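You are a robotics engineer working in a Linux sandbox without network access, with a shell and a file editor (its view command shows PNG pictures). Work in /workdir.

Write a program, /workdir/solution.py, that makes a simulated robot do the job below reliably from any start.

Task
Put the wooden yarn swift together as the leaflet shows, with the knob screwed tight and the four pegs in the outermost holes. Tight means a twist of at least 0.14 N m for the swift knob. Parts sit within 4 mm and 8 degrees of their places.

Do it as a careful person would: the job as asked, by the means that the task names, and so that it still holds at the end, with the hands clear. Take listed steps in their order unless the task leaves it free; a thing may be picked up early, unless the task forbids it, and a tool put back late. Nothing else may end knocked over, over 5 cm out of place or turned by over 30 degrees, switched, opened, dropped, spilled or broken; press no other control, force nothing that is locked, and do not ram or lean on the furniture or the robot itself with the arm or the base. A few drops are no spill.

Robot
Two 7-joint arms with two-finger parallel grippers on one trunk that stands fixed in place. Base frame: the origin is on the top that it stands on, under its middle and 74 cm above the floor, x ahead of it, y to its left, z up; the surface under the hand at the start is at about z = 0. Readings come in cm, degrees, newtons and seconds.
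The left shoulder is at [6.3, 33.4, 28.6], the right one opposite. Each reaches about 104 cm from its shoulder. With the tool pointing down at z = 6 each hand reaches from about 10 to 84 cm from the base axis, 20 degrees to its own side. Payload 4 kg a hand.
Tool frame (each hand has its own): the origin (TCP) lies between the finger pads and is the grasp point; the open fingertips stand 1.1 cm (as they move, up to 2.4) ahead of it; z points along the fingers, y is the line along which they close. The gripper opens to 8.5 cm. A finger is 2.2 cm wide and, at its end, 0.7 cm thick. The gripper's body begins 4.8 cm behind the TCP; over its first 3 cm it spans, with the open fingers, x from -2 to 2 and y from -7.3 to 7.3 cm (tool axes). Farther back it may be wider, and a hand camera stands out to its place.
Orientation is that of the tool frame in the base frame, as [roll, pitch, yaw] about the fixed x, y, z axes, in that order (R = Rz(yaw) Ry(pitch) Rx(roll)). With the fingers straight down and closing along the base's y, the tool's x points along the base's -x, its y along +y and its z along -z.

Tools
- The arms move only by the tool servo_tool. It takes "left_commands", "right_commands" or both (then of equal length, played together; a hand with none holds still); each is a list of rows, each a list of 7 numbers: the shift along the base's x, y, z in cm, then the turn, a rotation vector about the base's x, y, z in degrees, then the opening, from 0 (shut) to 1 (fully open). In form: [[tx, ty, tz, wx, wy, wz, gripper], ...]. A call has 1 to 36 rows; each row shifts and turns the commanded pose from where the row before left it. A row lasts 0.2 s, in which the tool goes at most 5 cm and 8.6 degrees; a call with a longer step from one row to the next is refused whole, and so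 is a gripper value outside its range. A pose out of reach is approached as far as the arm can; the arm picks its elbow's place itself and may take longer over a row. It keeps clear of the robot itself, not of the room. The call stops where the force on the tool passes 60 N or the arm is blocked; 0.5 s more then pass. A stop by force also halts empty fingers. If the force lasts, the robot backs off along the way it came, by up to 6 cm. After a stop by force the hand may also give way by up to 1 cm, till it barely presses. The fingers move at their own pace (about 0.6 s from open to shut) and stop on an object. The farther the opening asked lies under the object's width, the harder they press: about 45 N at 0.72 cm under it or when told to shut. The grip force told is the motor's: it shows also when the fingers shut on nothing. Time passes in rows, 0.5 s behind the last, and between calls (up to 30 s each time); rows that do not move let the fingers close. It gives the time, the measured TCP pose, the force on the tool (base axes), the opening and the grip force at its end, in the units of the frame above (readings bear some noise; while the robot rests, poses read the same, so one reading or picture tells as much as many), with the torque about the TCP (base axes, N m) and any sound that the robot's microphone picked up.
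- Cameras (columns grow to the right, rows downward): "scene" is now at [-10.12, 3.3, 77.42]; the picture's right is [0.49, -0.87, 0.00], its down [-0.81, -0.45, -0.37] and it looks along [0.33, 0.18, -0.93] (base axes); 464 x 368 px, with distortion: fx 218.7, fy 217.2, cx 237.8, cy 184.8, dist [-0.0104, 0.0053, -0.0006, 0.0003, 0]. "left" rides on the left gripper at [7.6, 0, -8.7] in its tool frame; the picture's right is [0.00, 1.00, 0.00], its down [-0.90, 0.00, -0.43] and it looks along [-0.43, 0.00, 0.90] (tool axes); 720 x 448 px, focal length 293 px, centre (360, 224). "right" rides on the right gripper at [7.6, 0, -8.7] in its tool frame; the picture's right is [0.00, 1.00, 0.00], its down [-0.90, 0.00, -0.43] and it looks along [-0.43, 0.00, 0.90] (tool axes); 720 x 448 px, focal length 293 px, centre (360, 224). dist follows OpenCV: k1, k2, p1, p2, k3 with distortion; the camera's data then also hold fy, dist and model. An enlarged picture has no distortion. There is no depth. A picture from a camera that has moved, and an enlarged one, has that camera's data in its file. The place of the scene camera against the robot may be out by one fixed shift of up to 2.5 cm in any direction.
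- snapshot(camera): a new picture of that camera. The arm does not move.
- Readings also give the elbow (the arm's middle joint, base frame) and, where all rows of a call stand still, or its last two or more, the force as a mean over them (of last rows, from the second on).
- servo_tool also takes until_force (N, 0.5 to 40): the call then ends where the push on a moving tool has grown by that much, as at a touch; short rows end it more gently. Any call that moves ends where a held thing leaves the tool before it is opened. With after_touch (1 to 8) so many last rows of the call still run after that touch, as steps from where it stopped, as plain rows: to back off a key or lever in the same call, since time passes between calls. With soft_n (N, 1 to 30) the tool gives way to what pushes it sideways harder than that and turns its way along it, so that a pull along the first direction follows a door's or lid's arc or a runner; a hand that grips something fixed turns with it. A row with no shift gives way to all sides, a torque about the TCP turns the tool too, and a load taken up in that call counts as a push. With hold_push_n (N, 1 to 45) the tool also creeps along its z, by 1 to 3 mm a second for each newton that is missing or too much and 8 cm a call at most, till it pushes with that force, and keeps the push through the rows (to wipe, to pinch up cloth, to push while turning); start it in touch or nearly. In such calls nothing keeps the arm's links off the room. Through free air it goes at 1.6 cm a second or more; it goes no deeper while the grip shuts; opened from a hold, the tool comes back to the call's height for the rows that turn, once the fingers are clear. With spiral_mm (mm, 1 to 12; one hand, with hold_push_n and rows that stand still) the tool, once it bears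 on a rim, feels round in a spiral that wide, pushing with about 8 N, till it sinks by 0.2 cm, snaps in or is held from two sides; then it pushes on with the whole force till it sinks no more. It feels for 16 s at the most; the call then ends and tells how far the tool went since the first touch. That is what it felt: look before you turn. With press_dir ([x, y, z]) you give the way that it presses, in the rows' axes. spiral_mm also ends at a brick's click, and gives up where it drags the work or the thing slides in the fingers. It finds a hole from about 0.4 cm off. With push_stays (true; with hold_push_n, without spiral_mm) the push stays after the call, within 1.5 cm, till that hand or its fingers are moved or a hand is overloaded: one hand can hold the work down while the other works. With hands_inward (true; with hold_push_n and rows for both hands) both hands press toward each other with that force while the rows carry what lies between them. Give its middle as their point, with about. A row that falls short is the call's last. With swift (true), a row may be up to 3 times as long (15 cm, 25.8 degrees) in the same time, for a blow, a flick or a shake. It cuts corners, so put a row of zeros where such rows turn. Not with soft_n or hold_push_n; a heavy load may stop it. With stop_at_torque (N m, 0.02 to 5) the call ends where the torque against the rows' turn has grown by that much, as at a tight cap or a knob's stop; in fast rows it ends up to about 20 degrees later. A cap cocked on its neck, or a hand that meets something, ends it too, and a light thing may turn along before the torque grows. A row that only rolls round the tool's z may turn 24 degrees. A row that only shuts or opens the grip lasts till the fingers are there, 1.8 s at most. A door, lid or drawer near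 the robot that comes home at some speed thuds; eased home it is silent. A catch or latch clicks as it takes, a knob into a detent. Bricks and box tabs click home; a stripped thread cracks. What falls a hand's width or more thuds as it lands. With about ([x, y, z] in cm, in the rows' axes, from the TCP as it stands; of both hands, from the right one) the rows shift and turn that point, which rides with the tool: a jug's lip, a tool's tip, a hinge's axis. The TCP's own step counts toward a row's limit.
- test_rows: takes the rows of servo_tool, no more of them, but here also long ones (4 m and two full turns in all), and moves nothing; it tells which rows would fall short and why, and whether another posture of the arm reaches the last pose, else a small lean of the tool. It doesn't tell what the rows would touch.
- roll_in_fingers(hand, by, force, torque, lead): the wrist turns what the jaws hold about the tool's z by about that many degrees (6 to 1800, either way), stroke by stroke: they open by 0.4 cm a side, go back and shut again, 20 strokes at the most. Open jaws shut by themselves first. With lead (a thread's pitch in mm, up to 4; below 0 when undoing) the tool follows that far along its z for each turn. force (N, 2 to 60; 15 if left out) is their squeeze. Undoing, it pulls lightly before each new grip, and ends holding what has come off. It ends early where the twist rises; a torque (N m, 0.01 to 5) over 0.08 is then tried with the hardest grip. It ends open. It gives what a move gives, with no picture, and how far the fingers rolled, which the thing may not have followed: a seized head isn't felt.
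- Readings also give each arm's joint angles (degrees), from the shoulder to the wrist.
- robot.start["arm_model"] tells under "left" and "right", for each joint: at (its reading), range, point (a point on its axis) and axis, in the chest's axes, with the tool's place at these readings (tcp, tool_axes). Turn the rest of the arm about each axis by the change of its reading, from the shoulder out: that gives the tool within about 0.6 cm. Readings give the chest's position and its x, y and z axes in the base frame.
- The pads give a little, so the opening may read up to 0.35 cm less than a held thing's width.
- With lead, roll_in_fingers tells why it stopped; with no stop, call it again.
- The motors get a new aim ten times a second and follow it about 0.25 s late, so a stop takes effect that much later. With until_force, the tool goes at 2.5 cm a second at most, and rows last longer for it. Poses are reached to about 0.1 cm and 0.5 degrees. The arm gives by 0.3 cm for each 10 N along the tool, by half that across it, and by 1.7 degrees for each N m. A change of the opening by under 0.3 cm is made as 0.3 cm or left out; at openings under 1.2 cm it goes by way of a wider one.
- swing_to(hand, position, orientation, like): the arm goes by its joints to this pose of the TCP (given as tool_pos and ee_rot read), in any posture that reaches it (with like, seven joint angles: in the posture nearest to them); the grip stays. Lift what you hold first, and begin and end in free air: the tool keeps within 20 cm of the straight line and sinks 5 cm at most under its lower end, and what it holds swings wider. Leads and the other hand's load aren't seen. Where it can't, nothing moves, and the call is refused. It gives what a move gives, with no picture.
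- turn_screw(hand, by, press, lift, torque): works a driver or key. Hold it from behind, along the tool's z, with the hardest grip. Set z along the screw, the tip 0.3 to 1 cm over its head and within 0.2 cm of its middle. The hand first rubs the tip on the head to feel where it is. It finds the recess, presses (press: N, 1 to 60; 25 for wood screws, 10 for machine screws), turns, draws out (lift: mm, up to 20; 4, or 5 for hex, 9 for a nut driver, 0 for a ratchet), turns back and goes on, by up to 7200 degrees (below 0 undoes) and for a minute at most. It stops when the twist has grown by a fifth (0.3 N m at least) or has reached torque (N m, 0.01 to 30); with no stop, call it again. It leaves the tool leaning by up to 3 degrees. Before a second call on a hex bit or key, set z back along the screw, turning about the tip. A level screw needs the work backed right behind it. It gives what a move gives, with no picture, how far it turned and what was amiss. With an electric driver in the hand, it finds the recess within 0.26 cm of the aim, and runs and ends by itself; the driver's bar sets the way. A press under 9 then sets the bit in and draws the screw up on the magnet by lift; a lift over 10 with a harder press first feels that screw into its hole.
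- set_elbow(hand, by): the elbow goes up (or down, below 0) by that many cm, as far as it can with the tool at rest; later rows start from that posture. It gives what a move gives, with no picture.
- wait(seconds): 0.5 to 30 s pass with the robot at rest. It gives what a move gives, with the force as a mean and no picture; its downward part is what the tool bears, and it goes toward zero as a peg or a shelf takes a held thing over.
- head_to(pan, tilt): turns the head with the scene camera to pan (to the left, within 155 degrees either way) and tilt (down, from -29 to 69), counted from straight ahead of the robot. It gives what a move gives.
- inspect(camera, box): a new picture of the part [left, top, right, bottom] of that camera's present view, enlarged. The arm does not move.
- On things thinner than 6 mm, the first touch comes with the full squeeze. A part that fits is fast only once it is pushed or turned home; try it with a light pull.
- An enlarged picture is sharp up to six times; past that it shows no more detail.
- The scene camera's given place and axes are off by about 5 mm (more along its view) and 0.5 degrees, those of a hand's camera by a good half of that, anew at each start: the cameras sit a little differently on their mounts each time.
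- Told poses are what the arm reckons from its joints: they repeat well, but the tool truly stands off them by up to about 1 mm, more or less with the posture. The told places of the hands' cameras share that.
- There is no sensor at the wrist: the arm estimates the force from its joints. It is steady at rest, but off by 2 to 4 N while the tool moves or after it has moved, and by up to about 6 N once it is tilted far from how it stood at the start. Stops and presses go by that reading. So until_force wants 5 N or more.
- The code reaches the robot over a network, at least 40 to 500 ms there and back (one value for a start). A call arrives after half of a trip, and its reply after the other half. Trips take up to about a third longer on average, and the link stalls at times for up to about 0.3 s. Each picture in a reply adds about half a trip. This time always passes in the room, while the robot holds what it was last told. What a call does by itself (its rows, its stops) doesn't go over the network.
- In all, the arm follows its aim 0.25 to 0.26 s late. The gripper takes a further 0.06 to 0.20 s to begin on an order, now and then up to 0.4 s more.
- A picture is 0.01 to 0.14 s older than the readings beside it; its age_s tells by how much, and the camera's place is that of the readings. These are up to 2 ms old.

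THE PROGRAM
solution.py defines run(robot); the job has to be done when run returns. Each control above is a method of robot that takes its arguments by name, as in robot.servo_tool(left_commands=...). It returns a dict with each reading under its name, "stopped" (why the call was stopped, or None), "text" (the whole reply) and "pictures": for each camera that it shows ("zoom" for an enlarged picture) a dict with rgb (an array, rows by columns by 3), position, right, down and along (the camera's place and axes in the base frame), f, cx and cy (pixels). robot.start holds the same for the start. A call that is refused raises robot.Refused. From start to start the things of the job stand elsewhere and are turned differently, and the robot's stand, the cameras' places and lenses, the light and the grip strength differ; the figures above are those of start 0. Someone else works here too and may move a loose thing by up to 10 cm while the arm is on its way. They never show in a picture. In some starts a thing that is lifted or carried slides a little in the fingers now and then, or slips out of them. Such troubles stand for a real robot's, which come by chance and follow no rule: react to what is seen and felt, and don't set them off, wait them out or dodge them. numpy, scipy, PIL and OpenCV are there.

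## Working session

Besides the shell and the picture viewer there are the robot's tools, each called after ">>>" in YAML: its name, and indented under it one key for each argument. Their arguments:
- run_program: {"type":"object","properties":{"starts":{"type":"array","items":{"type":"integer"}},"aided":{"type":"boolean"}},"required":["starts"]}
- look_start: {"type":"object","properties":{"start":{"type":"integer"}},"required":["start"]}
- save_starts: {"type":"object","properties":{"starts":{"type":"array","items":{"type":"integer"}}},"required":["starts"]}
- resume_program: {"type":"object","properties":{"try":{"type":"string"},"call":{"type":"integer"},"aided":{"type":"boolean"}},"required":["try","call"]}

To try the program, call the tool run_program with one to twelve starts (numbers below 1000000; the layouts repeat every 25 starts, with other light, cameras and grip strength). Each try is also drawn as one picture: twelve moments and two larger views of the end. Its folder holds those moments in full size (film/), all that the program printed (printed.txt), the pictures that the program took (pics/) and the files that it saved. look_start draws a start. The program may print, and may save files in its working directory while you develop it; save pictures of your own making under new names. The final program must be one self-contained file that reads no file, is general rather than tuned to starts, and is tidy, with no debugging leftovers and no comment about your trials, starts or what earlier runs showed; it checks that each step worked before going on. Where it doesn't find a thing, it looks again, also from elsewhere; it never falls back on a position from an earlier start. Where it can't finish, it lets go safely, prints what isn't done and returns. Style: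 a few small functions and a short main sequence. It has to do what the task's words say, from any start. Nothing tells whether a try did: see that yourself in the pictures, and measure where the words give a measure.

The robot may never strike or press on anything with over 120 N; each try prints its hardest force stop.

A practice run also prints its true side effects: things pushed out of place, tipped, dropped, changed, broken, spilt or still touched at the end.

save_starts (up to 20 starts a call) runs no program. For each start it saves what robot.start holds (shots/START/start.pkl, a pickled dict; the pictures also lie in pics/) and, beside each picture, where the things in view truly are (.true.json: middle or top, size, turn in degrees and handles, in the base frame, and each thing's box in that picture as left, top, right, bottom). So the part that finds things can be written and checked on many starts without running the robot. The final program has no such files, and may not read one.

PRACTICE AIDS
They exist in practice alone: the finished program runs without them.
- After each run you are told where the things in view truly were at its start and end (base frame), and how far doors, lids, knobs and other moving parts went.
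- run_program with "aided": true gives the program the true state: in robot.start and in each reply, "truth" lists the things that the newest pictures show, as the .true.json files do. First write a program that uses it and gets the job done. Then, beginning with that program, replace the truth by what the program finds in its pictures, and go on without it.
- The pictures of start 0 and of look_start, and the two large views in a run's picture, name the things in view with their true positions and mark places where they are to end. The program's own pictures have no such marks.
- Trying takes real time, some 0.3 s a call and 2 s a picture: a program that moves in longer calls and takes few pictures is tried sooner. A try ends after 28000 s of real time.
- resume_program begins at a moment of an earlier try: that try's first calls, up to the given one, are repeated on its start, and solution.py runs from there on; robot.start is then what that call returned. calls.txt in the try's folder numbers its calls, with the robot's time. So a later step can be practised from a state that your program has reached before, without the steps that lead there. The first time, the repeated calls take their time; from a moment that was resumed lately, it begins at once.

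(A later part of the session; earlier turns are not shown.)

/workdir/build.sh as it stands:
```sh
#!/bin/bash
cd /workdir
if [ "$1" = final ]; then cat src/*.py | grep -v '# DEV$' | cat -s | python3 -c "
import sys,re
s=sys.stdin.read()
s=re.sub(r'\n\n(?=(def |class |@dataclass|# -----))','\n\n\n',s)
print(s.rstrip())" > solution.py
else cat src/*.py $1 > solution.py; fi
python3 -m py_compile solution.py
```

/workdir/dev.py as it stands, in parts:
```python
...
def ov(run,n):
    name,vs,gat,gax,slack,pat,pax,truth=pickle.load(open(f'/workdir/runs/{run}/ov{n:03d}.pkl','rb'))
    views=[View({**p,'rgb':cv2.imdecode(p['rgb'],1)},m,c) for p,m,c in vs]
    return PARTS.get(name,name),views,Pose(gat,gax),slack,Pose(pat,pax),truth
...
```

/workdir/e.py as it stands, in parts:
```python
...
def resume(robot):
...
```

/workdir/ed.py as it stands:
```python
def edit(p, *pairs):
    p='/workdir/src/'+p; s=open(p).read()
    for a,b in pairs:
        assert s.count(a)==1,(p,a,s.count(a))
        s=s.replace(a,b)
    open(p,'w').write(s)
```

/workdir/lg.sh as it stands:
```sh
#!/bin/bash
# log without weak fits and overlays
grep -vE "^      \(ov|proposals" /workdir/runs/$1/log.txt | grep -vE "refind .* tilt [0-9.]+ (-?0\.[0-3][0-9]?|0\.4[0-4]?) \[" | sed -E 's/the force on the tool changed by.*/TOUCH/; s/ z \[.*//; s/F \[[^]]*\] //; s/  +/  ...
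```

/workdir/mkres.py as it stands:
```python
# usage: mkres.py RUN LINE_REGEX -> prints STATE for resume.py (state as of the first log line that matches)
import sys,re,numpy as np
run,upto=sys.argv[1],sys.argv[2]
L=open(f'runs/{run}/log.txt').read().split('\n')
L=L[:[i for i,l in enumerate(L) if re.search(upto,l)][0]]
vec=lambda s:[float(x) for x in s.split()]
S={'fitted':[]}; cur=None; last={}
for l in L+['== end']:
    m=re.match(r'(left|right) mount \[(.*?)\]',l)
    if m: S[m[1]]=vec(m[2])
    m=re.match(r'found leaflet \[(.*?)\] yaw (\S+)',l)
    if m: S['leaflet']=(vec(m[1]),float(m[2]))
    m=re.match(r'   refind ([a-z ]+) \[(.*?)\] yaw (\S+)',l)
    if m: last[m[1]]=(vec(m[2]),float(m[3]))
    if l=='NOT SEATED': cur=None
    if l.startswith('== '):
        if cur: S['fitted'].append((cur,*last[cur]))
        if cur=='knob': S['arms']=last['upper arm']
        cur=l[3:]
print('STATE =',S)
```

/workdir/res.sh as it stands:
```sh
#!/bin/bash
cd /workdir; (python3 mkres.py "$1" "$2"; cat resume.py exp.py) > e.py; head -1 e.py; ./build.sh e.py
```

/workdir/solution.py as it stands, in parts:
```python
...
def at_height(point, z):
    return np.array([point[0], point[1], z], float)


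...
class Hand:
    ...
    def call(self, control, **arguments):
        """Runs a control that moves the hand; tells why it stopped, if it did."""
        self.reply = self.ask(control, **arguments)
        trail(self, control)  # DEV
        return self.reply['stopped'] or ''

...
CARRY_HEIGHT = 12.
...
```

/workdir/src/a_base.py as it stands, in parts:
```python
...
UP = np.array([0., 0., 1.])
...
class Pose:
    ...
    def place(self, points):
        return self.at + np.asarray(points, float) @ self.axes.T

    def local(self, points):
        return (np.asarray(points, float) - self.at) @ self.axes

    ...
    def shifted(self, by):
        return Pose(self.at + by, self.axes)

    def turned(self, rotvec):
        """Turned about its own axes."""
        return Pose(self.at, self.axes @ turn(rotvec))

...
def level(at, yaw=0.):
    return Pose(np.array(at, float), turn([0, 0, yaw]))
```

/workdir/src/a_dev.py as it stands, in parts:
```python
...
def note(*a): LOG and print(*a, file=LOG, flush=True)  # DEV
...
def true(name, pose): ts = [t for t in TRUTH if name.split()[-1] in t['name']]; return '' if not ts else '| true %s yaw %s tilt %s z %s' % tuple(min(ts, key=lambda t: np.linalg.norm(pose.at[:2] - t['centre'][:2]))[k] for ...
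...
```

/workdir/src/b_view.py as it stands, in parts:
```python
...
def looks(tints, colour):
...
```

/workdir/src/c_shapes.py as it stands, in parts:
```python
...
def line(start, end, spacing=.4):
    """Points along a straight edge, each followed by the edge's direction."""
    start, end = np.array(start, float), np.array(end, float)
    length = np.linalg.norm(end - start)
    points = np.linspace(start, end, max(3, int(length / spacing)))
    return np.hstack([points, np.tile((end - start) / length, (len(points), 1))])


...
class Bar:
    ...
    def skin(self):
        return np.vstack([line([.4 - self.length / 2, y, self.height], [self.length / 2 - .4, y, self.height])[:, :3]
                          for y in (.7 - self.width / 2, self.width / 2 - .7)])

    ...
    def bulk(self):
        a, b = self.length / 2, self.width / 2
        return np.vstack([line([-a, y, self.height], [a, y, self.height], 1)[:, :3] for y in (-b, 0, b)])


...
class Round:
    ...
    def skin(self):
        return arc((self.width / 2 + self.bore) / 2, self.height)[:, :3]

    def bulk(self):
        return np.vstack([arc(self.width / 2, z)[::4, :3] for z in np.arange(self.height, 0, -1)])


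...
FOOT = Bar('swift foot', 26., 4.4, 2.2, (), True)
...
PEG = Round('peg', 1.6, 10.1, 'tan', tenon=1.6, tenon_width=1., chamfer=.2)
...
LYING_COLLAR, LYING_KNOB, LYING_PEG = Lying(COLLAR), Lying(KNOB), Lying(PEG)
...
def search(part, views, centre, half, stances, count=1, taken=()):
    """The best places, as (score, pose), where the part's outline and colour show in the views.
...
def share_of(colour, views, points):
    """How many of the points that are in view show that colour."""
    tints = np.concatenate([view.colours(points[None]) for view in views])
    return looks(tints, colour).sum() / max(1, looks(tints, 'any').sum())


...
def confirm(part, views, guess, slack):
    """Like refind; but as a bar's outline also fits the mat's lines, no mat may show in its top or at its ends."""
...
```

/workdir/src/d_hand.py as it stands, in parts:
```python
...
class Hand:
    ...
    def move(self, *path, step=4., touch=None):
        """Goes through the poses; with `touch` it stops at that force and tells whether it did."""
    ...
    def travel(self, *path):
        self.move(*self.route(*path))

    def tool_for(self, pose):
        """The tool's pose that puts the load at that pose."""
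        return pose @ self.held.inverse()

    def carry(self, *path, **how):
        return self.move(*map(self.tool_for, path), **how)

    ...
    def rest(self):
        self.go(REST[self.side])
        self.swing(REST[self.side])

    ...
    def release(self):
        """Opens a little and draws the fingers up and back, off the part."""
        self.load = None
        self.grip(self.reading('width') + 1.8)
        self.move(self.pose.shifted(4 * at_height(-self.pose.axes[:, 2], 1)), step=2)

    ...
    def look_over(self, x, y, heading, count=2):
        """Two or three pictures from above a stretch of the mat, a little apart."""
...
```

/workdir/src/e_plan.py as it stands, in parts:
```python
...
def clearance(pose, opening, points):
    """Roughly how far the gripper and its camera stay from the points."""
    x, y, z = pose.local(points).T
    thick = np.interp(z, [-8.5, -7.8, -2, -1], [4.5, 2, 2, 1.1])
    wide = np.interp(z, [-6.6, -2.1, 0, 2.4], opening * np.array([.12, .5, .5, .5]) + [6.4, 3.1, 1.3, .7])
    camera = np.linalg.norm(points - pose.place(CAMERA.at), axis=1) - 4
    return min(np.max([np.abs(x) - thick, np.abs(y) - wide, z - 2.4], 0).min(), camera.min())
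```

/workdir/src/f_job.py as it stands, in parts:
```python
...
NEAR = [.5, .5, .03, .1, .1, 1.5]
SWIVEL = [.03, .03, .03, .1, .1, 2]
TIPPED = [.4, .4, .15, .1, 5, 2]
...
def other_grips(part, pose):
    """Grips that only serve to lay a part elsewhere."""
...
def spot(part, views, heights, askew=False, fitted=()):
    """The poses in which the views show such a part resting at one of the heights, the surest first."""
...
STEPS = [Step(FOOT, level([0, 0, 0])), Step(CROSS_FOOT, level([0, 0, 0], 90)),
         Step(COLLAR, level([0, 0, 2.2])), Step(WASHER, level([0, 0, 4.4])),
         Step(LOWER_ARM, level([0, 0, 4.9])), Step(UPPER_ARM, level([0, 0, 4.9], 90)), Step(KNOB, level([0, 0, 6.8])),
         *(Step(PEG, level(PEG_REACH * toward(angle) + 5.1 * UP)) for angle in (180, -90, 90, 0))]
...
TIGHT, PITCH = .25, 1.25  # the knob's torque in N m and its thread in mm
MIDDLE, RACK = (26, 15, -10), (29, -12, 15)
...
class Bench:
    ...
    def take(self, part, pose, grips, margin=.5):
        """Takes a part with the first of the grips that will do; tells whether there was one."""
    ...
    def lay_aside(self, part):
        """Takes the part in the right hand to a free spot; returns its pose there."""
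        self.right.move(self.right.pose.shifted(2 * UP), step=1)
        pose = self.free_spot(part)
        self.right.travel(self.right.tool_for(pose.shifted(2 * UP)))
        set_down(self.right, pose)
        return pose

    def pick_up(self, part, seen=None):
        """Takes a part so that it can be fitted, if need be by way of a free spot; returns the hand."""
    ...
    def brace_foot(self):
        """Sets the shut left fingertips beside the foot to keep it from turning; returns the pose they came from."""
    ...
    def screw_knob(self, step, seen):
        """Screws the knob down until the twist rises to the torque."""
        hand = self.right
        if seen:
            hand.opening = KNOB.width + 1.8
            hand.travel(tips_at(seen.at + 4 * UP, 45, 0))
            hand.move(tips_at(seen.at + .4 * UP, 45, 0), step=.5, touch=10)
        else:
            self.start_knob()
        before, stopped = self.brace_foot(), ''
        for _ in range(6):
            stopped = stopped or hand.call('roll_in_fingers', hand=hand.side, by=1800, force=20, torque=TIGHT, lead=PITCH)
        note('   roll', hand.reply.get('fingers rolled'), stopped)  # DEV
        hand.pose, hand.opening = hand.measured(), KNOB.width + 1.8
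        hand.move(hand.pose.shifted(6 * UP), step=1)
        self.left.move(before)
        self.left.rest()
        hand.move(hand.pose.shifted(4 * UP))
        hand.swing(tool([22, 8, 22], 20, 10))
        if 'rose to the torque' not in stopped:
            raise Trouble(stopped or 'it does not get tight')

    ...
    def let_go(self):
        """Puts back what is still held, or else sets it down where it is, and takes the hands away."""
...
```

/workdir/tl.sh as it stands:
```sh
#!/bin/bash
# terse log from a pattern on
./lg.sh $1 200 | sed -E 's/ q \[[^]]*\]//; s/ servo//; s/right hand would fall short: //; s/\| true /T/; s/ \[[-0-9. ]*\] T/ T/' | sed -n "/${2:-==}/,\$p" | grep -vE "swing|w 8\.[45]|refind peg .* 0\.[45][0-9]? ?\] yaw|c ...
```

>>> resume_program:
  try: "046_start404"
  call: 80
  aided: true

```text
start 404: the program ran to its end; ended at 255 s after 81 calls; force stops 0; side effects: none; picture: runs/049_start404/film.png
truly, at the start (base frame, cm): swift foot middle [15.6, 14.3, 3.9], turned -82.0 degrees; cross foot middle [18.1, 44.8, 1.9], turned 5.0 degrees; swift arm middle [17.4, 51.7, 1.7], turned 5.0 degrees; swift arm middle [16.9, 58.3, 1.7], turned 5.0 degrees; wooden collar middle [8.6, -10.6, 3.2], turned -87.0 degrees; nylon washer middle [10.0, -18.5, 3.2], turned -87.0 degrees; yarn peg middle [21.1, -9.9, 5.6], turned -87.0 degrees; yarn peg middle [26.6, -9.6, 5.6], turned -87.0 degrees; yarn peg middle [21.5, -17.9, 5.6], turned -87.0 degrees; yarn peg middle [27.0, -17.6, 5.6], turned -87.0 degrees; swift knob middle [15.1, -10.7, 3.0], turned -87.0 degrees; yarn swift leaflet middle [49.5, 15.7, 13.3], turned -95.0 degrees; peg rack board middle [17.3, -14.1, 1.5], turned -87.0 degrees
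truly, at the end (base frame, cm): swift foot middle [17.9, 15.4, 3.9], turned -90.0 degrees; cross foot middle [17.9, 15.3, 1.1], turned 0.0 degrees; swift arm middle [17.4, 51.7, 1.7], turned 5.0 degrees; swift arm middle [16.9, 58.3, 1.7], turned 5.0 degrees; wooden collar middle [8.6, -10.6, 3.2], turned -87.0 degrees; nylon washer middle [10.0, -18.5, 3.2], turned -87.0 degrees; yarn peg middle [21.1, -9.9, 5.6], turned -87.0 degrees; yarn peg middle [26.6, -9.6, 5.6], turned -87.0 degrees; yarn peg middle [21.5, -17.9, 5.6], turned -87.0 degrees; yarn peg middle [27.0, -17.6, 5.6], turned -87.0 degrees; swift knob middle [15.1, -10.7, 3.0], turned -87.0 degrees; long parts board middle [17.5, 51.3, 0.4], turned -85.0 degrees; peg rack board middle [17.3, -14.1, 1.5], turned -87.0 degrees; yellow t-shirt middle [52.1, -42.2, -0.1], its own corners (two of the hem, then the upper outer ends) [[28.9, -25.9, 0.2], [28.9, -59.2, 0.2], [63.3, -60.4, -8.7], [63.6, -17.3, 0.3]], the middle of its top edge [72.4, -42.5, 0.2], 100% lying open
cross foot: the fingers met something beside the cross foot
```

```bash
cd /workdir; ./tl.sh 049_start404 "== cross" 150 | head -60
```

```text
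== cross foot
 refind cross foot [20.12 47.03 0.8 ] yaw 4.1 tilt 0.0 0.81 T[20.1, 47.0, 1.9] yaw 4.0 tilt 180
 refind cross foot [20.3 46.84 0. ] yaw 4.2 tilt 0.0 0.51 T[20.1, 47.0, 1.9] yaw 4.0 tilt 180
 grip cross foot heading 4 lean 22 fitting_grips 0.5
 . l 140.2 [25.01 47.34 8.17] w 6.24 
 refind cross foot [20.17 47.04 0.81] yaw 4.2 tilt 0.0 0.95 T[20.1, 47.0, 1.9] yaw 4.0 tilt 180
 . l 141.6 [25.08 47.37 7.68] w 6.24 
 . l 144.3 [25.09 47.47 4.71] w 6.24 stopped in row 11 (left hand): TOUCH
 . l 145.2 [25.02 47.44 7.64] w 6.24 
 . l 146.4 [25.03 47.41 7.6 ] w 0.0 
 . l 147.2 [25.06 47.97 6.66] w 0.0 
 . l 149.3 [25.05 48.01 5.65] w 0.0 stopped in row 8 (left hand): TOUCH
 . l 153.8 [25.24 45.06 7.39] w 0.0 
TROUBLE the fingers met something beside the cross foot
 . l 157.0 [25.23 45.03 7.36] w 1.81 
 . l 158.2 [26.76 45.14 11.4 ] w 1.81 
 . l 160.3 [27.99 56.01 21.99] w 1.81 
NOT SEATED
 refind swift foot [17.87 15.53 0.02] yaw -90.1 tilt 1.3 0.78 T[18.0, 15.5, 3.9] yaw -90.0 tilt 0
== cross foot
 refind cross foot [20.31 44.88 0.81] yaw -3.0 tilt 0.0 0.86 T[20.3, 44.9, 1.9] yaw -3.0 tilt 180
 refind cross foot [20.07 44.7 0.01] yaw -2.5 tilt 0.0 0.54 T[20.3, 44.9, 1.9] yaw -3.0 tilt 180
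 refind cross foot [20.32 44.9 0.93] yaw -2.8 tilt 0.9 0.87 T[20.3, 44.9, 1.9] yaw -3.0 tilt 180
 grip cross foot heading -3 lean 22 fitting_grips 0.5
 . l 207.7 [25.2 44.66 8.23] w 6.19 
 refind cross foot [20.4 44.89 0.81] yaw -2.9 tilt 0.0 0.91 T[20.3, 44.9, 1.9] yaw -3.0 tilt 180
 . l 209.1 [25.22 44.66 7.65] w 6.19 
 . l 211.7 [25.24 44.68 3.65] w 6.19 
 . l 213.4 [25.24 44.65 3.65] w 4.41 
 . l 219.0 [22.73 19.12 14.82] w 4.41 
 . l 219.8 [22.74 19.11 12.66] w 4.41 
 refind cross foot [17.78 19.12 9.87] yaw 0.4 tilt 0.6 0.96 T[17.8, 19.1, 10.9] yaw 0.0 tilt 179
 refind stud [17.97 15.42 0. ] yaw -0.1 tilt 0.0 0.83 [ 0.1 -0.11 0. ] 
 refind swift foot [18.02 15.47 0.12] yaw -89.8 tilt 0.3 0.81 T[18.0, 15.5, 3.9] yaw -90.0 tilt 0
 . l 222.2 [22.95 15.36 12.17] w 4.41 
 . l 223.3 [22.79 15.39 9.98] w 4.41 
 . l 227.5 [22.84 15.37 8.52] w 4.41 stopped in row 18 (left hand): TOUCH
 . l 228.3 [22.83 15.37 8.83] w 4.41 
 . l 230.5 [22.82 15.36 8.5 ] w 4.41 stopped in row 8 (left hand): TOUCH
 . l 232.1 [22.84 15.27 8.75] w 4.41 
 . l 234.5 [22.83 15.27 7.92] w 4.41 
 pecks 2
 . l 236.9 [22.82 15.32 5.48] w 4.41 
 . l 241.5 [22.85 15.34 2.87] w 4.41 
 left -0.02
 . l 242.7 [22.83 15.35 2.86] w 6.24 
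 . l 243.9 [24.25 15.33 6.83] w 6.24 
 . l 245.5 [24.25 15.34 15.52] w 6.24 
 refind cross foot [17.98 15.27 0.17] yaw 0.3 tilt 0.1 0.85 T[17.9, 15.3, 1.1] yaw 0.0 tilt 180
 proud 0.17 tilt 0.1
```

```bash
cd /workdir; cat > t12.py <<'P'
from dev import *
swift=level([17.95,15.6,0],-87.4)
done=STEPS[:7]+[STEPS[7],STEPS[9],STEPS[10]]
pts=np.vstack([(swift@s.place).place(s.part.bulk()) for s in done])
def best(pose,rolls=True):
    gs=list(other_grips(LYING_PEG,pose))
    if not rolls: gs=gs[:30]
    return max(min(clearance(g.shifted(z*UP),2.4,pts) for z in (0,2,4,6)) for _,g in gs)
print(best(level([23.03,-1.1,0],77),False),best(level([23.03,-1.1,0],77)))
rng=np.random.default_rng(0); a=b=n=0
for _ in range(400):
    pose=level([rng.uniform(14,32),rng.uniform(-8,12),0],rng.uniform(-180,180))
    ends=pose.place(line([-5,0,.8],[5,0,.8])[:,:3]); loc=swift.local(ends)
    if ((abs(loc[:,0])<13.8)&(abs(loc[:,1])<3)|(abs(loc[:,1])<13.8)&(abs(loc[:,0])<3)).any(): continue
    n+=1; a+=best(pose,False)>-.3; b+=best(pose)>-.3
print(n,a,b)
P
python3 t12.py; cat > exp.py <<'P'

def run(robot):
    bench = resume(robot)
    bench.done = STEPS[:1]; bench.swift = bench.site
    hand = bench.right
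    try:
        hand.rest(); hand.clear_height = 20.5
        bench.pick_up(PEG)
        hand.move(hand.pose.shifted(2.5 * UP), step=1)
        hand.travel(hand.tool_for(level([30, -2, 3], 0)))
        hand.carry(level([30, -2, .3], 0).turned([0, 25, 0]), step=1)
        hand.release(); hand.rest()
        bench.views = hand.look_over(*RACK, count=3)
        pose = spot(LYING_PEG, bench.views, [0], True)[0]
        for first in 30, 60, 36:
            def rolled(part, pose): return list(other_grips(part, pose))[first:first + 6]
            note('TOOK', bench.take(LYING_PEG, pose, rolled, .2))
            pose = bench.lay_aside(LYING_PEG)
        note('TOOK', bench.take(LYING_PEG, pose, fitting_grips))
    except Trouble as trouble: note('GAVE UP', trouble); bench.let_go()
P
./res.sh 046_start404 "NOT SEATED" >/dev/null
```

```text
-0.8596649314894835 0.49759207325789934
249 236 246
```

>>> resume_program:
  try: "046_start404"
  call: 80
  aided: true

```text
start 404: the program ran to its end; ended at 168 s after 35 calls; force stops 0; side effects: none; picture: runs/050_start404/film.png
truly, at the start (base frame, cm): swift foot middle [15.6, 14.3, 3.9], turned -82.0 degrees; cross foot middle [18.1, 44.8, 1.9], turned 5.0 degrees; swift arm middle [17.4, 51.7, 1.7], turned 5.0 degrees; swift arm middle [16.9, 58.3, 1.7], turned 5.0 degrees; wooden collar middle [8.6, -10.6, 3.2], turned -87.0 degrees; nylon washer middle [10.0, -18.5, 3.2], turned -87.0 degrees; yarn peg middle [21.1, -9.9, 5.6], turned -87.0 degrees; yarn peg middle [26.6, -9.6, 5.6], turned -87.0 degrees; yarn peg middle [21.5, -17.9, 5.6], turned -87.0 degrees; yarn peg middle [27.0, -17.6, 5.6], turned -87.0 degrees; swift knob middle [15.1, -10.7, 3.0], turned -87.0 degrees; yarn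 swift leaflet middle [49.5, 15.7, 13.3], turned -95.0 degrees; peg rack board middle [17.3, -14.1, 1.5], turned -87.0 degrees
truly, at the end (base frame, cm): swift foot middle [18.0, 15.5, 3.9], turned -90.0 degrees; cross foot middle [20.1, 47.0, 1.9], turned 4.0 degrees; swift arm middle [17.4, 51.7, 1.7], turned 5.0 degrees; swift arm middle [16.9, 58.3, 1.7], turned 5.0 degrees; wooden collar middle [8.5, -10.5, 3.2], turned -87.0 degrees; nylon washer middle [10.0, -18.4, 3.2], turned -87.0 degrees; yarn peg middle [21.0, -9.8, 5.6], turned -87.0 degrees; yarn peg middle [26.5, -9.4, 5.6], turned -87.0 degrees; yarn peg middle [21.4, -17.7, 5.6], turned -85.0 degrees; yarn peg middle [26.9, -17.4, 5.6], turned -87.0 degrees; swift knob middle [15.0, -10.6, 3.0], turned -87.0 degrees; long parts board middle [17.5, 51.3, 0.4], turned -85.0 degrees; peg rack board middle [17.2, -14.0, 1.5], turned -87.0 degrees; yellow t-shirt middle [52.1, -42.2, -0.1], its own corners (two of the hem, then the upper outer ends) [[28.9, -25.9, 0.2], [28.9, -59.2, 0.2], [63.3, -60.4, -8.7], [63.6, -17.3, 0.3]], the middle of its top edge [72.4, -42.5, 0.2], 100% lying open
```

```bash
cd /workdir; ./tl.sh 050_start404 "grip fallen" 150 | head -70
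```

```text
(no output)
```

```bash
cd /workdir; cut -c1-170 runs/050_start404/log.txt | sed -E 's/ q \[[^]]*\]//' | grep -vE "ov0|proposals" | head -50
```

```text
      . r servo 128.3 [ 26.98 -25.99  22.06] F [-0.2  0.4 -1.7] w 8.48 
      . r swing 129.1 [ 26.99 -26.02  21.98] F [-0.4  0.2 -1.7] w 8.48 
      . r servo 130.9 [ 27.49 -15.91  23.03] F [-0.7  1.  -1.5] w 8.48 
      . r servo 132.3 [30.52 -8.03 22.93] F [ 0.1 -0.2 -0.6] w 8.48 
      . r servo 133.9 [21.95 -7.04 22.98] F [ 0.1  1.1 -2.2] w 8.48 
   refind peg [26.46 -9.39  0.5 ] yaw 0.0 tilt 0.0 0.7 [0.05 0.05 0.  ] | true [26.6, -9.6, 5.6] yaw -87.0 tilt 0 z [0.5, 10.6]
   refind peg [ 21.43 -17.69   0.5 ] yaw -0.0 tilt 0.0 0.78 [0.01 0.05 0.  ] | true [21.5, -17.9, 5.6] yaw -87.0 tilt 0 z [0.5, 10.6]
   refind peg [20.98 -9.71  0.5 ] yaw -0.0 tilt 0.0 0.63 [ 0.06  0.04 -0.  ] | true [21.1, -9.9, 5.6] yaw -87.0 tilt 0 z [0.5, 10.6]
   refind peg [ 26.92 -17.37   0.5 ] yaw -0.0 tilt 0.0 0.71 [ 0.01 -0.03  0.  ] | true [27.0, -17.6, 5.6] yaw -87.0 tilt 0 z [0.5, 10.6]
   grip peg heading 30 lean 22 fitting_grips 0.5
      . r servo 138.4 [ 21.82 -17.51  13.54] F [-0.6  2.   0.1] w 3.44 
   refind peg [ 21.4  -17.67   0.5 ] yaw 30.0 tilt 0.0 0.64 [-0.03  0.02  0.  ] | true [21.5, -17.9, 5.6] yaw -87.0 tilt 0 z [0.5, 10.6]
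      . r servo 139.7 [ 21.76 -17.41  13.05] F [-0.1  2.   0. ] w 3.44 
      . r servo 142.5 [ 21.81 -17.39   9.07] F [-2.   2.1 -0.4] w 3.44 
      . r servo 143.7 [ 21.8  -17.43   9.06] F [-1.5  0.7 -0.4] w 1.6 
      . r servo 144.9 [ 21.83 -17.41  11.66] F [-0.7  1.9 -2.3] w 1.6 
      . r servo 147.8 [30.41 -1.96 11.5 ] F [ 0.6  1.2 -0.9] w 1.6 
      . r servo 149.9 [34.45 -1.73  9.12] F [ 0.4  1.7 -2.1] w 1.6 stopped in row 6 (right hand): the arm was blocked (forearm on s
GAVE UP right hand: stopped in row 6 (right hand): the arm was blocked (forearm on something outside); the commanded pose is now the measured one
      . r servo 152.9 [ 21.72 -17.4   11.97] F [-0.7  1.   0.3] w 1.6 
      . r servo 153.8 [ 21.82 -17.49  11.27] F [-1.   0.8  0.3] w 1.6 
      . r servo 158.6 [ 21.85 -17.42   9.2 ] F [-1.4  0.8 -1.5] w 1.6 
   pecks 0
      . r servo 159.6 [ 21.85 -17.42   9.2 ] F [-1.4  0.8 -1.3] w 3.44 
      . r servo 160.8 [ 23.14 -16.66  13.23] F [-1.   0.7 -2.4] w 3.44 
      . r servo 162.0 [ 23.12 -16.66  13.12] F [-0.8  1.2 -1.9] w 5.25 
      . r servo 163.2 [ 24.41 -15.94  17.2 ] F [-1.1  0.5 -1.7] w 5.25 
      . r servo 165.0 [ 26.98 -26.01  21.97] F [-0.6  1.6 -1.1] w 5.25 
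      . r swing 165.8 [ 26.98 -26.02  21.97] F [-0.6  1.7 -0.9] w 5.25 
      . l servo 167.2 [28.03 55.99 22.  ] F [ 1.1  1.1 -1.4] w 8.53 
      . l swing 168.0 [28.03 55.99 22.  ] F [ 1.1  1.1 -1.4] w 8.53 
```

```bash
cd /workdir; sed -i 's/level(\[30, -2, 3\], 0)/level([27, 2, 3], -60)/; s/level(\[30, -2, .3\], 0)/level([27, 2, .3], -60)/' exp.py; ./res.sh 046_start404 "NOT SEATED" >/dev/null
```

```text
(no output)
```

>>> resume_program:
  try: "046_start404"
  call: 80
  aided: true

```text
start 404: the program ran to its end; ended at 239 s after 124 calls; force stops 0; side effects: swift peg2 is still touched; picture: runs/051_start404/film.png
truly, at the start (base frame, cm): swift foot middle [15.6, 14.3, 3.9], turned -82.0 degrees; cross foot middle [18.1, 44.8, 1.9], turned 5.0 degrees; swift arm middle [17.4, 51.7, 1.7], turned 5.0 degrees; swift arm middle [16.9, 58.3, 1.7], turned 5.0 degrees; wooden collar middle [8.6, -10.6, 3.2], turned -87.0 degrees; nylon washer middle [10.0, -18.5, 3.2], turned -87.0 degrees; yarn peg middle [21.1, -9.9, 5.6], turned -87.0 degrees; yarn peg middle [26.6, -9.6, 5.6], turned -87.0 degrees; yarn peg middle [21.5, -17.9, 5.6], turned -87.0 degrees; yarn peg middle [27.0, -17.6, 5.6], turned -87.0 degrees; swift knob middle [15.1, -10.7, 3.0], turned -87.0 degrees; yarn swift leaflet middle [49.5, 15.7, 13.3], turned -95.0 degrees; peg rack board middle [17.3, -14.1, 1.5], turned -87.0 degrees
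truly, at the end (base frame, cm): swift foot middle [18.0, 15.5, 3.9], turned -90.0 degrees; cross foot middle [20.1, 47.0, 1.9], turned 4.0 degrees; swift arm middle [17.4, 51.7, 1.7], turned 5.0 degrees; swift arm middle [16.9, 58.3, 1.7], turned 5.0 degrees; wooden collar middle [8.5, -10.5, 3.2], turned -87.0 degrees; nylon washer middle [10.0, -18.4, 3.2], turned -87.0 degrees; yarn peg middle [21.0, -9.7, 5.6], turned -87.0 degrees; yarn peg middle [26.5, -9.4, 5.6], turned -87.0 degrees; yarn peg middle [38.7, -11.2, 0.8], turned 29.0 degrees; yarn peg middle [26.9, -17.4, 5.6], turned -87.0 degrees; swift knob middle [15.0, -10.6, 3.0], turned -87.0 degrees; peg rack board middle [17.2, -14.0, 1.5], turned -87.0 degrees; long parts board middle [17.5, 51.3, 0.4], turned -85.0 degrees; yellow t-shirt middle [52.1, -42.2, -0.1], its own corners (two of the hem, then the upper outer ends) [[28.9, -25.9, 0.2], [28.9, -59.2, 0.2], [63.3, -60.4, -8.7], [63.6, -17.3, 0.3]], the middle of its top edge [72.4, -42.5, 0.2], 100% lying open; yarn swift leaflet middle [49.5, 15.7, 13.3], turned -95.0 degrees
```

```bash
cd /workdir; cut -c1-150 runs/051_start404/log.txt | sed -E 's/ q \[[^]]*\]//; s/ F \[[^]]*\]//' | grep -vE "ov0|proposals|w 8.[45]" | sed -n '14,90p'
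```

```text
      . r servo 152.0 [29.   -1.43  7.93] w 3.44 
      . r servo 153.3 [30.53 -4.01 11.93] w 3.44 
      . r servo 157.2 [ 26.99 -25.98  21.95] w 3.44 
      . r swing 159.2 [ 27.03 -26.01  22.  ] w 3.44 
   refind fallen peg [29.1  -1.46  0.  ] yaw -59.4 tilt 0.0 0.78 [0.13 0.12 0.  ] | true [29.2, -1.6, 0.8] yaw -149.0 tilt 90 z [-0.3, 1.9]
   refind fallen peg [29.82 -2.68  0.  ] yaw 120.6 tilt 0.0 0.6 [-0.09  0.15  0.  ] | true [29.2, -1.6, 0.8] yaw -149.0 tilt 90 z [-0.3, 1.9]
   refind fallen peg [29.09 -1.46  0.06] yaw -59.3 tilt 0.1 0.77 [-0.01 -0.01  0.05] | true [29.2, -1.6, 0.8] yaw -149.0 tilt 90 z [-0.3, 1.9]
   refind fallen peg [  5.6  -17.45   0.  ] yaw -86.0 tilt 0.0 0.41 [0.03 0.13 0.  ] | true [17.2, -14.0, 1.5] yaw -87.0 tilt 0 z [0.0, 2.9]
   refind fallen peg [  5.67 -18.7    0.  ] yaw 93.4 tilt 0.0 0.43 [-0.04  0.34  0.  ] | true [17.2, -14.0, 1.5] yaw -87.0 tilt 0 z [0.0, 2.9]
   refind fallen peg [  5.8  -18.61   0.24] yaw 93.2 tilt 0.4 0.44 [0.13 0.09 0.24] | true [17.2, -14.0, 1.5] yaw -87.0 tilt 0 z [0.0, 2.9]
   refind fallen peg [ 7.66 -7.27 -0.  ] yaw -4.3 tilt 0.0 0.19 [ 0.29  0.11 -0.  ] | true [17.2, -14.0, 1.5] yaw -87.0 tilt 0 z [0.0, 2.9]
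   refind fallen peg [ 17.83 -16.64  -0.  ] yaw -84.0 tilt 0.0 0.23 [-0.14  0.13 -0.  ] | true [17.2, -14.0, 1.5] yaw -87.0 tilt 0 z [0.0, 2.9]
   refind fallen peg [ 24.83 -16.29   0.  ] yaw -94.4 tilt 0.0 0.22 [0.06 0.09 0.  ] | true [26.9, -17.4, 5.6] yaw -87.0 tilt 0 z [0.5, 10.6]
   refind fallen peg [ 28.58 -16.01  -0.  ] yaw -85.8 tilt 0.0 0.27 [ 0.21  0.17 -0.  ] | true [26.9, -17.4, 5.6] yaw -87.0 tilt 0 z [0.5, 10.6]
   refind fallen peg [ 28.71 -17.39   0.  ] yaw 93.7 tilt 0.0 0.24 [0.01 0.21 0.  ] | true [26.9, -17.4, 5.6] yaw -87.0 tilt 0 z [0.5, 10.6]
   refind fallen peg [ 28.58 -15.75   0.68] yaw -86.5 tilt 1.5 0.36 [-0.01  0.26  0.68] | true [26.9, -17.4, 5.6] yaw -87.0 tilt 0 z [0.5, 10.6]
   grip fallen peg heading -59 lean 15 rolled 0.2
      . r servo 177.7 [28.54 -1.76  6.84] w 2.35 
   refind fallen peg [29.17 -1.4   0.13] yaw -59.2 tilt 0.5 0.61 [0.07 0.06 0.13] | true [29.2, -1.6, 0.8] yaw -149.0 tilt 90 z [-0.3, 1.9]
   refind fallen peg [29.17 -1.4   0.13] yaw -59.2 tilt 0.5 0.83 [0. 0. 0.] | true [29.2, -1.6, 0.8] yaw -149.0 tilt 90 z [-0.3, 1.9]
      . r servo 180.3 [28.69 -1.69  6.45] w 2.35 
      . r servo 183.4 [28.63 -1.82  2.75] w 2.35 stopped in row 12 (right hand): the force o
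      . r servo 184.2 [28.66 -1.88  2.96] w 2.35 
      . r servo 185.4 [28.62 -1.78  2.96] w 1.55 
TOOK True
      . r servo 186.4 [28.62 -1.82  5.01] w 1.55 
      . r servo 191.9 [ 38.07 -11.56   4.74] w 1.55 
      . r servo 192.7 [ 37.91 -11.49   3.81] w 1.55 
      . r servo 194.6 [ 38.05 -11.56   3.  ] w 1.55 
      . r servo 196.3 [ 38.02 -11.57   3.  ] w 3.32 
      . r servo 197.5 [ 38.   -11.54   6.76] w 3.32 
TOOK False
      . r servo 198.5 [ 38.04 -11.53   8.76] w 3.32 
      . r servo 203.0 [ 38.03 -11.52   4.74] w 3.32 
      . r servo 203.9 [ 37.98 -11.54   3.79] w 3.32 
      . r servo 205.7 [ 38.04 -11.49   2.73] w 3.32 
      . r servo 206.7 [ 38.04 -11.49   2.73] w 5.12 
      . r servo 207.9 [ 37.96 -11.56   6.68] w 5.12 
   grip fallen peg heading -60 lean 25 rolled 0.2
      . r servo 211.1 [ 37.63 -12.14   7.1 ] w 2.44 
   refind fallen peg [ 38.21 -11.47   0.  ] yaw -59.7 tilt 0.0 0.85 [0.21 0.03 0.  ] | true [38.2, -11.7, 0.8] yaw -150.0 tilt 90 z [-0.3, 1.9]
      . r servo 212.4 [ 37.74 -12.09   6.62] w 2.44 
      . r servo 215.3 [ 37.83 -12.1    2.97] w 2.44 stopped in row 12 (right hand): the force o
      . r servo 216.2 [ 37.81 -12.1    3.17] w 2.44 
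      . r servo 217.4 [ 37.81 -12.09   3.16] w 1.55 
TOOK True
      . r servo 218.4 [ 37.8  -12.15   5.15] w 1.55 
      . r servo 222.9 [ 38.14 -11.79   5.13] w 1.55 
      . r servo 223.8 [ 38.18 -11.73   4.21] w 1.55 
      . r servo 225.6 [ 38.19 -11.75   3.23] w 1.55 
      . r servo 227.2 [ 38.16 -11.77   3.23] w 3.32 
      . r servo 228.4 [ 38.85 -13.02   7.06] w 3.32 
   grip fallen peg heading -60 lean 50 fitting_grips 0.5
      . r servo 231.6 [ 40.45 -15.84   6.87] w 3.32 
   refind fallen peg [ 38.55 -11.2    0.  ] yaw -60.0 tilt 0.0 0.91 [0.55 0.3  0.  ] | true [38.5, -11.3, 0.8] yaw 30.0 tilt 90 z [-0.1, 1.8]
      . r servo 232.9 [ 41.08 -15.56   6.42] w 3.32 
      . r servo 236.4 [ 41.14 -15.59   2.33] w 3.32 stopped in row 12 (right hand): the forc
      . r servo 237.3 [ 41.12 -15.61   2.54] w 3.32 
      . r servo 238.5 [ 41.13 -15.61   2.54] w 1.55 
TOOK True
```

```bash
cd /workdir; python3 - <<'P'
import glob,re
for f in sorted(glob.glob('runs/*/log.txt')):
    L=open(f).read().split('\n')
    for i,l in enumerate(L):
        if 'TROUBLE' in l and 'slipped' in l and re.search('arm|foot',l):
            inj=any('DROPPING' in x for x in L[max(0,i-4):i])
            name=re.search(r'the (.*) slipped',l)[1]
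            at=re.search(r'\[[^\]]*\]',L[i-1])[0]
            g=[k for k in range(i,len(L)) if L[k].startswith('   grip '+name) or 'is seen where' in L[k]]
            nxt=''
            if g:
                nxt=next((x for x in L[g[0]:g[0]+6] if 'refind' in x),L[g[0]])
            print(f[5:-8],'inj' if inj else 'REAL',name,at,'->',re.sub(r'\| true.*tilt','T tilt',nxt.strip())[7:110])
P
```

```text
030_start7 REAL lower arm [26.82 39.08 14.83] -> lower arm [21.98 43.42  0.82] yaw -6.5 tilt 0.0 0.95 [0.02 0.01 0.02] T tilt 0 z [0.8, 2.6]
030_start7 REAL lower arm [26.71 42.02 14.77] -> lower arm [22.38 43.52  0.82] yaw -6.4 tilt 0.0 0.94 [0.02 0.01 0.03] T tilt 0 z [0.8, 2.6]
038_start6 inj lower arm [25.37 27.82 14.86] -> lower arm [22.51 32.56  0.5 ] yaw -47.6 tilt 2.0 0.81 [-0.02  0.04  0.06] T tilt 2 z [0.0, 2.8]
038_start6 inj upper arm [31.28 54.88 14.92] -> upper arm [25.36 53.6   0.8 ] yaw 24.2 tilt 0.0 0.9 [-0.03  0.02  0.01] T tilt 180 z [0.8, 2.6]
040_start104 REAL cross foot [26.3  46.92 14.9 ] -> cross foot [20.81 44.99  0.79] yaw 4.8 tilt 0.0 0.96 [-0.01  0.01 -0.  ]
040_start109 REAL upper arm [28.82 54.07 14.91] -> upper arm [21.33 54.88  0.82] yaw 9.5 tilt 0.0 0.92 [0.01 0.05 0.  ]
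043_start200 inj upper arm [34.77 52.25 14.93] -> upper arm [29.56 51.35  0.82] yaw 29.7 tilt 0.0 0.94 [0.05 0.09 0.02] T tilt 180 z [0.8, 2.6]
043_start202 inj upper arm [34.05 53.34 14.85] -> upper arm [28.53 52.13  0.79] yaw 27.2 tilt 0.0 0.8 [0.14 0.13 0.01] T tilt 180 z [0.8, 2.6]
043_start206 inj lower arm [26.48 35.09 14.84] -> lower arm [22.92 40.06  0.69] yaw -18.3 tilt 2.9 0.84 [0.02 0.02 0.05] T tilt 4 z [0.0, 3.1]
043_start207 inj lower arm [25.56 29.59 14.85] -> lower arm [22.45 34.25  0.62] yaw -40.5 tilt 2.9 0.79 [ 0.01 -0.01  0.02] T tilt 2 z [0.0, 3.0]
043_start208 inj cross foot [32.54 41.75 14.9 ] -> cross foot [29.07 39.49  0.66] yaw 33.7 tilt 2.4 0.85 [-0.02  0.04  0.12] T tilt 176 z [0.0, 3.3]
043_start208 REAL lower arm [25.62 50.72 14.97] -> lower arm [20.06 52.75  0.8 ] yaw 3.1 tilt 0.0 0.86 [0.04 0.01 0.01]
043_start209 inj upper arm [29.93 53.46 14.78] -> upper arm [23.88 53.02  0.77] yaw 16.7 tilt 0.0 0.86 [-0.02  0.03 -0.01] T tilt 180 z [0.8, 2.6]
043_start210 inj lower arm [24.53 32.99 14.83] -> lower arm [19.33 38.09  0.69] yaw -33.2 tilt 3.6 0.78 [-0.06  0.06  0.03] T tilt 3 z [0.0, 3.1]
043_start212 REAL lower arm [23.99 49.6  14.89] -> lower arm [20.16 49.71  0.86] yaw -0.0 tilt 0.0 0.82 [ 0.03 -0.05  0.02] T tilt 0 z [0.8, 2.6]
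043_start212 inj upper arm [36.78 46.23 14.8 ] -> 
046_start400 inj lower arm [24.1  42.53 14.86] -> lower arm [20.62 45.33  0.81] yaw -5.1 tilt 0.0 0.78 [-0.01  0.06 -0.  ] T tilt 0 z [0.8, 2.6]
046_start401 inj cross foot [34.57 39.34 14.75] -> cross foot [29.52 38.8   0.63] yaw 18.1 tilt 1.8 0.79 [-0.04  0.05  0.24] T tilt 175 z [0.0, 3.1]
046_start405 inj lower arm [25.7  33.27 14.91] -> lower arm [20.85 38.26  0.66] yaw -26.3 tilt 1.9 0.68 [ 0.21 -0.02  0.15] T tilt 3 z [0.0, 2.9]
046_start407 inj lower arm [25.29 27.83 14.89] ->  no lower arm is seen where it can be gripped
046_start411 inj upper arm [35.03 48.16 14.83] -> upper arm [32.53 46.36  0.81] yaw 26.7 tilt 0.0 0.8 [0.05 0.07 0.02] T tilt 180 z [0.8, 2.6]
```

```bash
cd /workdir; ./build.sh final; wc -l solution.py; python3 -m pyflakes solution.py 2>&1 | head; awk 'length>120 {print FILENAME": "FNR": "length}' solution.py; grep -nE "DEV|note\(|tell\(|trail\(|watch\(|overlay|truth|open\(|drop_hook" solution.py; python3 - <<'P'
import ast,re,collections
s=open('/workdir/solution.py').read(); t=ast.parse(s)
names=collections.Counter(re.findall(r'[A-Za-z_]\w*',s))
defs=[n.name for n in ast.walk(t) if isinstance(n,(ast.FunctionDef,ast.ClassDef))]+[x.id for n in t.body if isinstance(n,ast.Assign) for tg in n.targets for x in ast.walk(tg) if isinstance(x,ast.Name)]+[a.asname or a.name for n in t.body if isinstance(n,(ast.Import,ast.ImportFrom)) for a in n.names]
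print('once:',[d for d in defs if names[d]<2])
print(sorted([(n.end_lineno-n.lineno+1,n.name) for n in ast.walk(t) if isinstance(n,ast.FunctionDef)])[-10:])
for f in ast.walk(t):
    if isinstance(f,ast.FunctionDef):
        st={x.id for x in ast.walk(f) if isinstance(x,ast.Name) and isinstance(x.ctx,ast.Store)}|{a.arg for a in f.args.args}
        ld={x.id for x in ast.walk(f) if isinstance(x,ast.Name) and isinstance(x.ctx,ast.Load)}
        if st-ld-{'_','self'}: print(f.name,st-ld-{'_','self'})
P
sed -n 78,100p solution.py
```

```text
1321 solution.py
python3.13: No module named pyflakes
solution.py: 166: 125
solution.py: 288: 125
solution.py: 967: 121
solution.py: 985: 121
solution.py: 998: 122
solution.py: 1047: 122
solution.py: 1107: 122
solution.py: 1129: 121
solution.py: 1173: 122
solution.py: 1216: 125
once: ['run', '__matmul__']
[(19, 'thread_on'), (20, 'edges'), (20, 'refind'), (20, 'screw_knob'), (20, 'trace'), (22, 'look_at_place'), (22, 'spot'), (23, 'measure'), (25, 'take'), (31, 'search')]
edges {'eye'}
place_foot {'step'}
screw_knob {'step'}

def spin_between(start, end):
    return Rotation.from_matrix(end.axes @ start.axes.T).as_rotvec(degrees=True)


def level(at, yaw=0.):
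    return Pose(np.array(at, float), turn([0, 0, yaw]))


# ---------------------------------------------------------------- pictures

CAMERA = Pose(np.array([7.64, 0, -8.7]), turn([0, -25.47, 0]) @ turn([0, 0, 90]))

OPEN_FINGER = np.array([(0, 448), (0, 405), (70, 360), (130, 355), (228, 266), (258, 266), (264, 320), (222, 405),
                        (232, 440), (285, 420), (360, 420), (360, 448)])


class View:
    """A hand camera's picture; `mount` corrects the told place and axes, `cast` the colours."""

    def __init__(self, picture, mount, cast):
        self.tint = np.float32(tint(picture) - cast)
        self.f, self.middle = picture['f'], np.array([picture['cx'], picture['cy']])
```

```bash
cd /workdir; awk 'length>120 {print FNR": "$0}' solution.py
```

```text
166:     clear = cv2.morphologyEx(np.uint8(looks(flats[0], 'green') & looks(flats[1], 'green')), cv2.MORPH_CLOSE, np.ones((5, 5)))
288:             found += [line(rim + (low + .2) * UP, rim + (high - .2) * UP, max(.2, (high - low) / per_flank)) for rim in rims]
967:         """Looks over one stretch after another for loose parts of that kind; yields (the shape it lies in, its pose)."""
985:         things = [(step.part, self.swift @ step.place) for step in self.done] + [(PEG, pose) for pose in self.spare_pegs]
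998:         """The first grip that is that far clear of things and in reach, as (the part's pose, the tool's, the opening)."""
1047:         """A bare place on the mat for the part in the right hand, if possible one where it can be gripped for fitting."""
1107:         return self.right.tool_for(level(at_height(self.swift.at + [8, -13, 0], max(CARRY_HEIGHT, load.at[2])), load.yaw))
1129:                 mate, slack = level(at_height(base.at, place.at[2]), yaw - 90), TIPPED if part in self.astray else SWIVEL
1173:             stopped = stopped or hand.call('roll_in_fingers', hand=hand.side, by=1800, force=20, torque=TIGHT, lead=PITCH)
1216:         slack = {PEG: [.5, .5, .3, 4, 4, .1], FOOT: NEAR}.get(part, [.4, .4, .7, .3, .3, 3 if isinstance(part, Bar) else .1])
```

```bash
cd /workdir; python3 - <<'P'
from ed import edit
edit('b_view.py',
("""    clear = cv2.morphologyEx(np.uint8(looks(flats[0], 'green') & looks(flats[1], 'green')), cv2.MORPH_CLOSE, np.ones((5, 5)))
""","""    green = np.uint8(looks(flats[0], 'green') & looks(flats[1], 'green'))
    clear = cv2.morphologyEx(green, cv2.MORPH_CLOSE, np.ones((5, 5)))
"""))
edit('c_shapes.py',
("""            found += [line(rim + (low + .2) * UP, rim + (high - .2) * UP, max(.2, (high - low) / per_flank)) for rim in rims]
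""","""            spacing = max(.2, (high - low) / per_flank)
            found += [line(rim + (low + .2) * UP, rim + (high - .2) * UP, spacing) for rim in rims]
"""))
edit('f_job.py',
("Looks over one stretch after another for loose parts of that kind; yields (the shape it lies in, its pose).",
 "Looks over one stretch after another for such loose parts; yields (the shape it lies in, its pose)."),
("""        things = [(step.part, self.swift @ step.place) for step in self.done] + [(PEG, pose) for pose in self.spare_pegs]
""","""        things = [(step.part, self.swift @ step.place) for step in self.done]
        things += [(PEG, pose) for pose in self.spare_pegs]
"""),
("The first grip that is that far clear of things and in reach, as (the part's pose, the tool's, the opening).",
 "The first grip in reach that is that far clear of things, as (part's pose, tool's pose, opening)."),
("A bare place on the mat for the part in the right hand, if possible one where it can be gripped for fitting.",
 "A bare place for the part in the right hand, if possible one where it can be gripped for fitting."),
("""        return self.right.tool_for(level(at_height(self.swift.at + [8, -13, 0], max(CARRY_HEIGHT, load.at[2])), load.yaw))
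""","""        at = at_height(self.swift.at + [8, -13, 0], max(CARRY_HEIGHT, load.at[2]))
        return self.right.tool_for(level(at, load.yaw))
"""),
("""                mate, slack = level(at_height(base.at, place.at[2]), yaw - 90), TIPPED if part in self.astray else SWIVEL
""","""                mate = level(at_height(base.at, place.at[2]), yaw - 90)
                slack = TIPPED if part in self.astray else SWIVEL
"""),
("""        before, stopped = self.brace_foot(), ''
        for _ in range(6):
            stopped = stopped or hand.call('roll_in_fingers', hand=hand.side, by=1800, force=20, torque=TIGHT, lead=PITCH)
""","""        before = self.brace_foot()
        for _ in range(6):
            stopped = hand.call('roll_in_fingers', hand=hand.side, by=1800, force=20, torque=TIGHT, lead=PITCH)
            if stopped:
                break
"""),
("""        slack = {PEG: [.5, .5, .3, 4, 4, .1], FOOT: NEAR}.get(part, [.4, .4, .7, .3, .3, 3 if isinstance(part, Bar) else .1])
        score, pose = confirm(part, views, place, slack)
""","""        stacked = [.4, .4, .7, .3, .3, 3 if isinstance(part, Bar) else .1]
        score, pose = confirm(part, views, place, {PEG: [.5, .5, .3, 4, 4, .1], FOOT: NEAR}.get(part, stacked))
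"""))
P
cat > t13.py <<'P'
from dev import *
import re
out={}
for f in sorted(glob.glob('runs/04[0-6]_*/log.txt')):
    run=f.split('/')[1]; L=open(f).read().split('\n')
    for i,l in enumerate(L):
        if l.startswith('   proud'):
            j=[k for k in range(i) if '(ov' in L[k]]; k=j[-1]
            name=re.match(r'\s+refind ([a-z ]+) \[',L[k-1])[1]
            if name in ('washer','collar','knob','peg') or 'refind knob' in L[j[-2]-1] and name=='upper arm': continue
            part,views,g,s,pose,t=ov(run,int(re.search(r'ov(\d+)',L[k])[1]))
            out.setdefault(name,[]).append((round(share_of(part.colour,views,pose.place(part.skin())),2),float(l.split()[1]),run[4:]))
for k,v in out.items(): print(k,len(v),[(float(a),b,c) for a,b,c in sorted(v)[:4]])
P
python3 t13.py; ./build.sh final; awk 'length>120' solution.py | wc -l; cp solution.py final_v1.py
```

```text
swift foot 48 [(0.0, 0.0, 'start105'), (0.99, -0.0, 'start108'), (0.99, -0.0, 'start125'), (0.99, 0.0, 'start204')]
cross foot 45 [(0.85, 0.07, 'start104'), (0.9, -0.11, 'start204'), (0.9, 0.14, 'start127'), (0.93, 0.21, 'start405')]
lower arm 39 [(1.0, -0.44, 'start402'), (1.0, -0.26, 'start204'), (1.0, -0.09, 'start209'), (1.0, -0.07, 'start310')]
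upper arm 38 [(0.87, 0.31, 'start127'), (0.89, 0.02, 'start104'), (0.89, 0.26, 'start405'), (0.93, 0.01, 'start204')]
0
```

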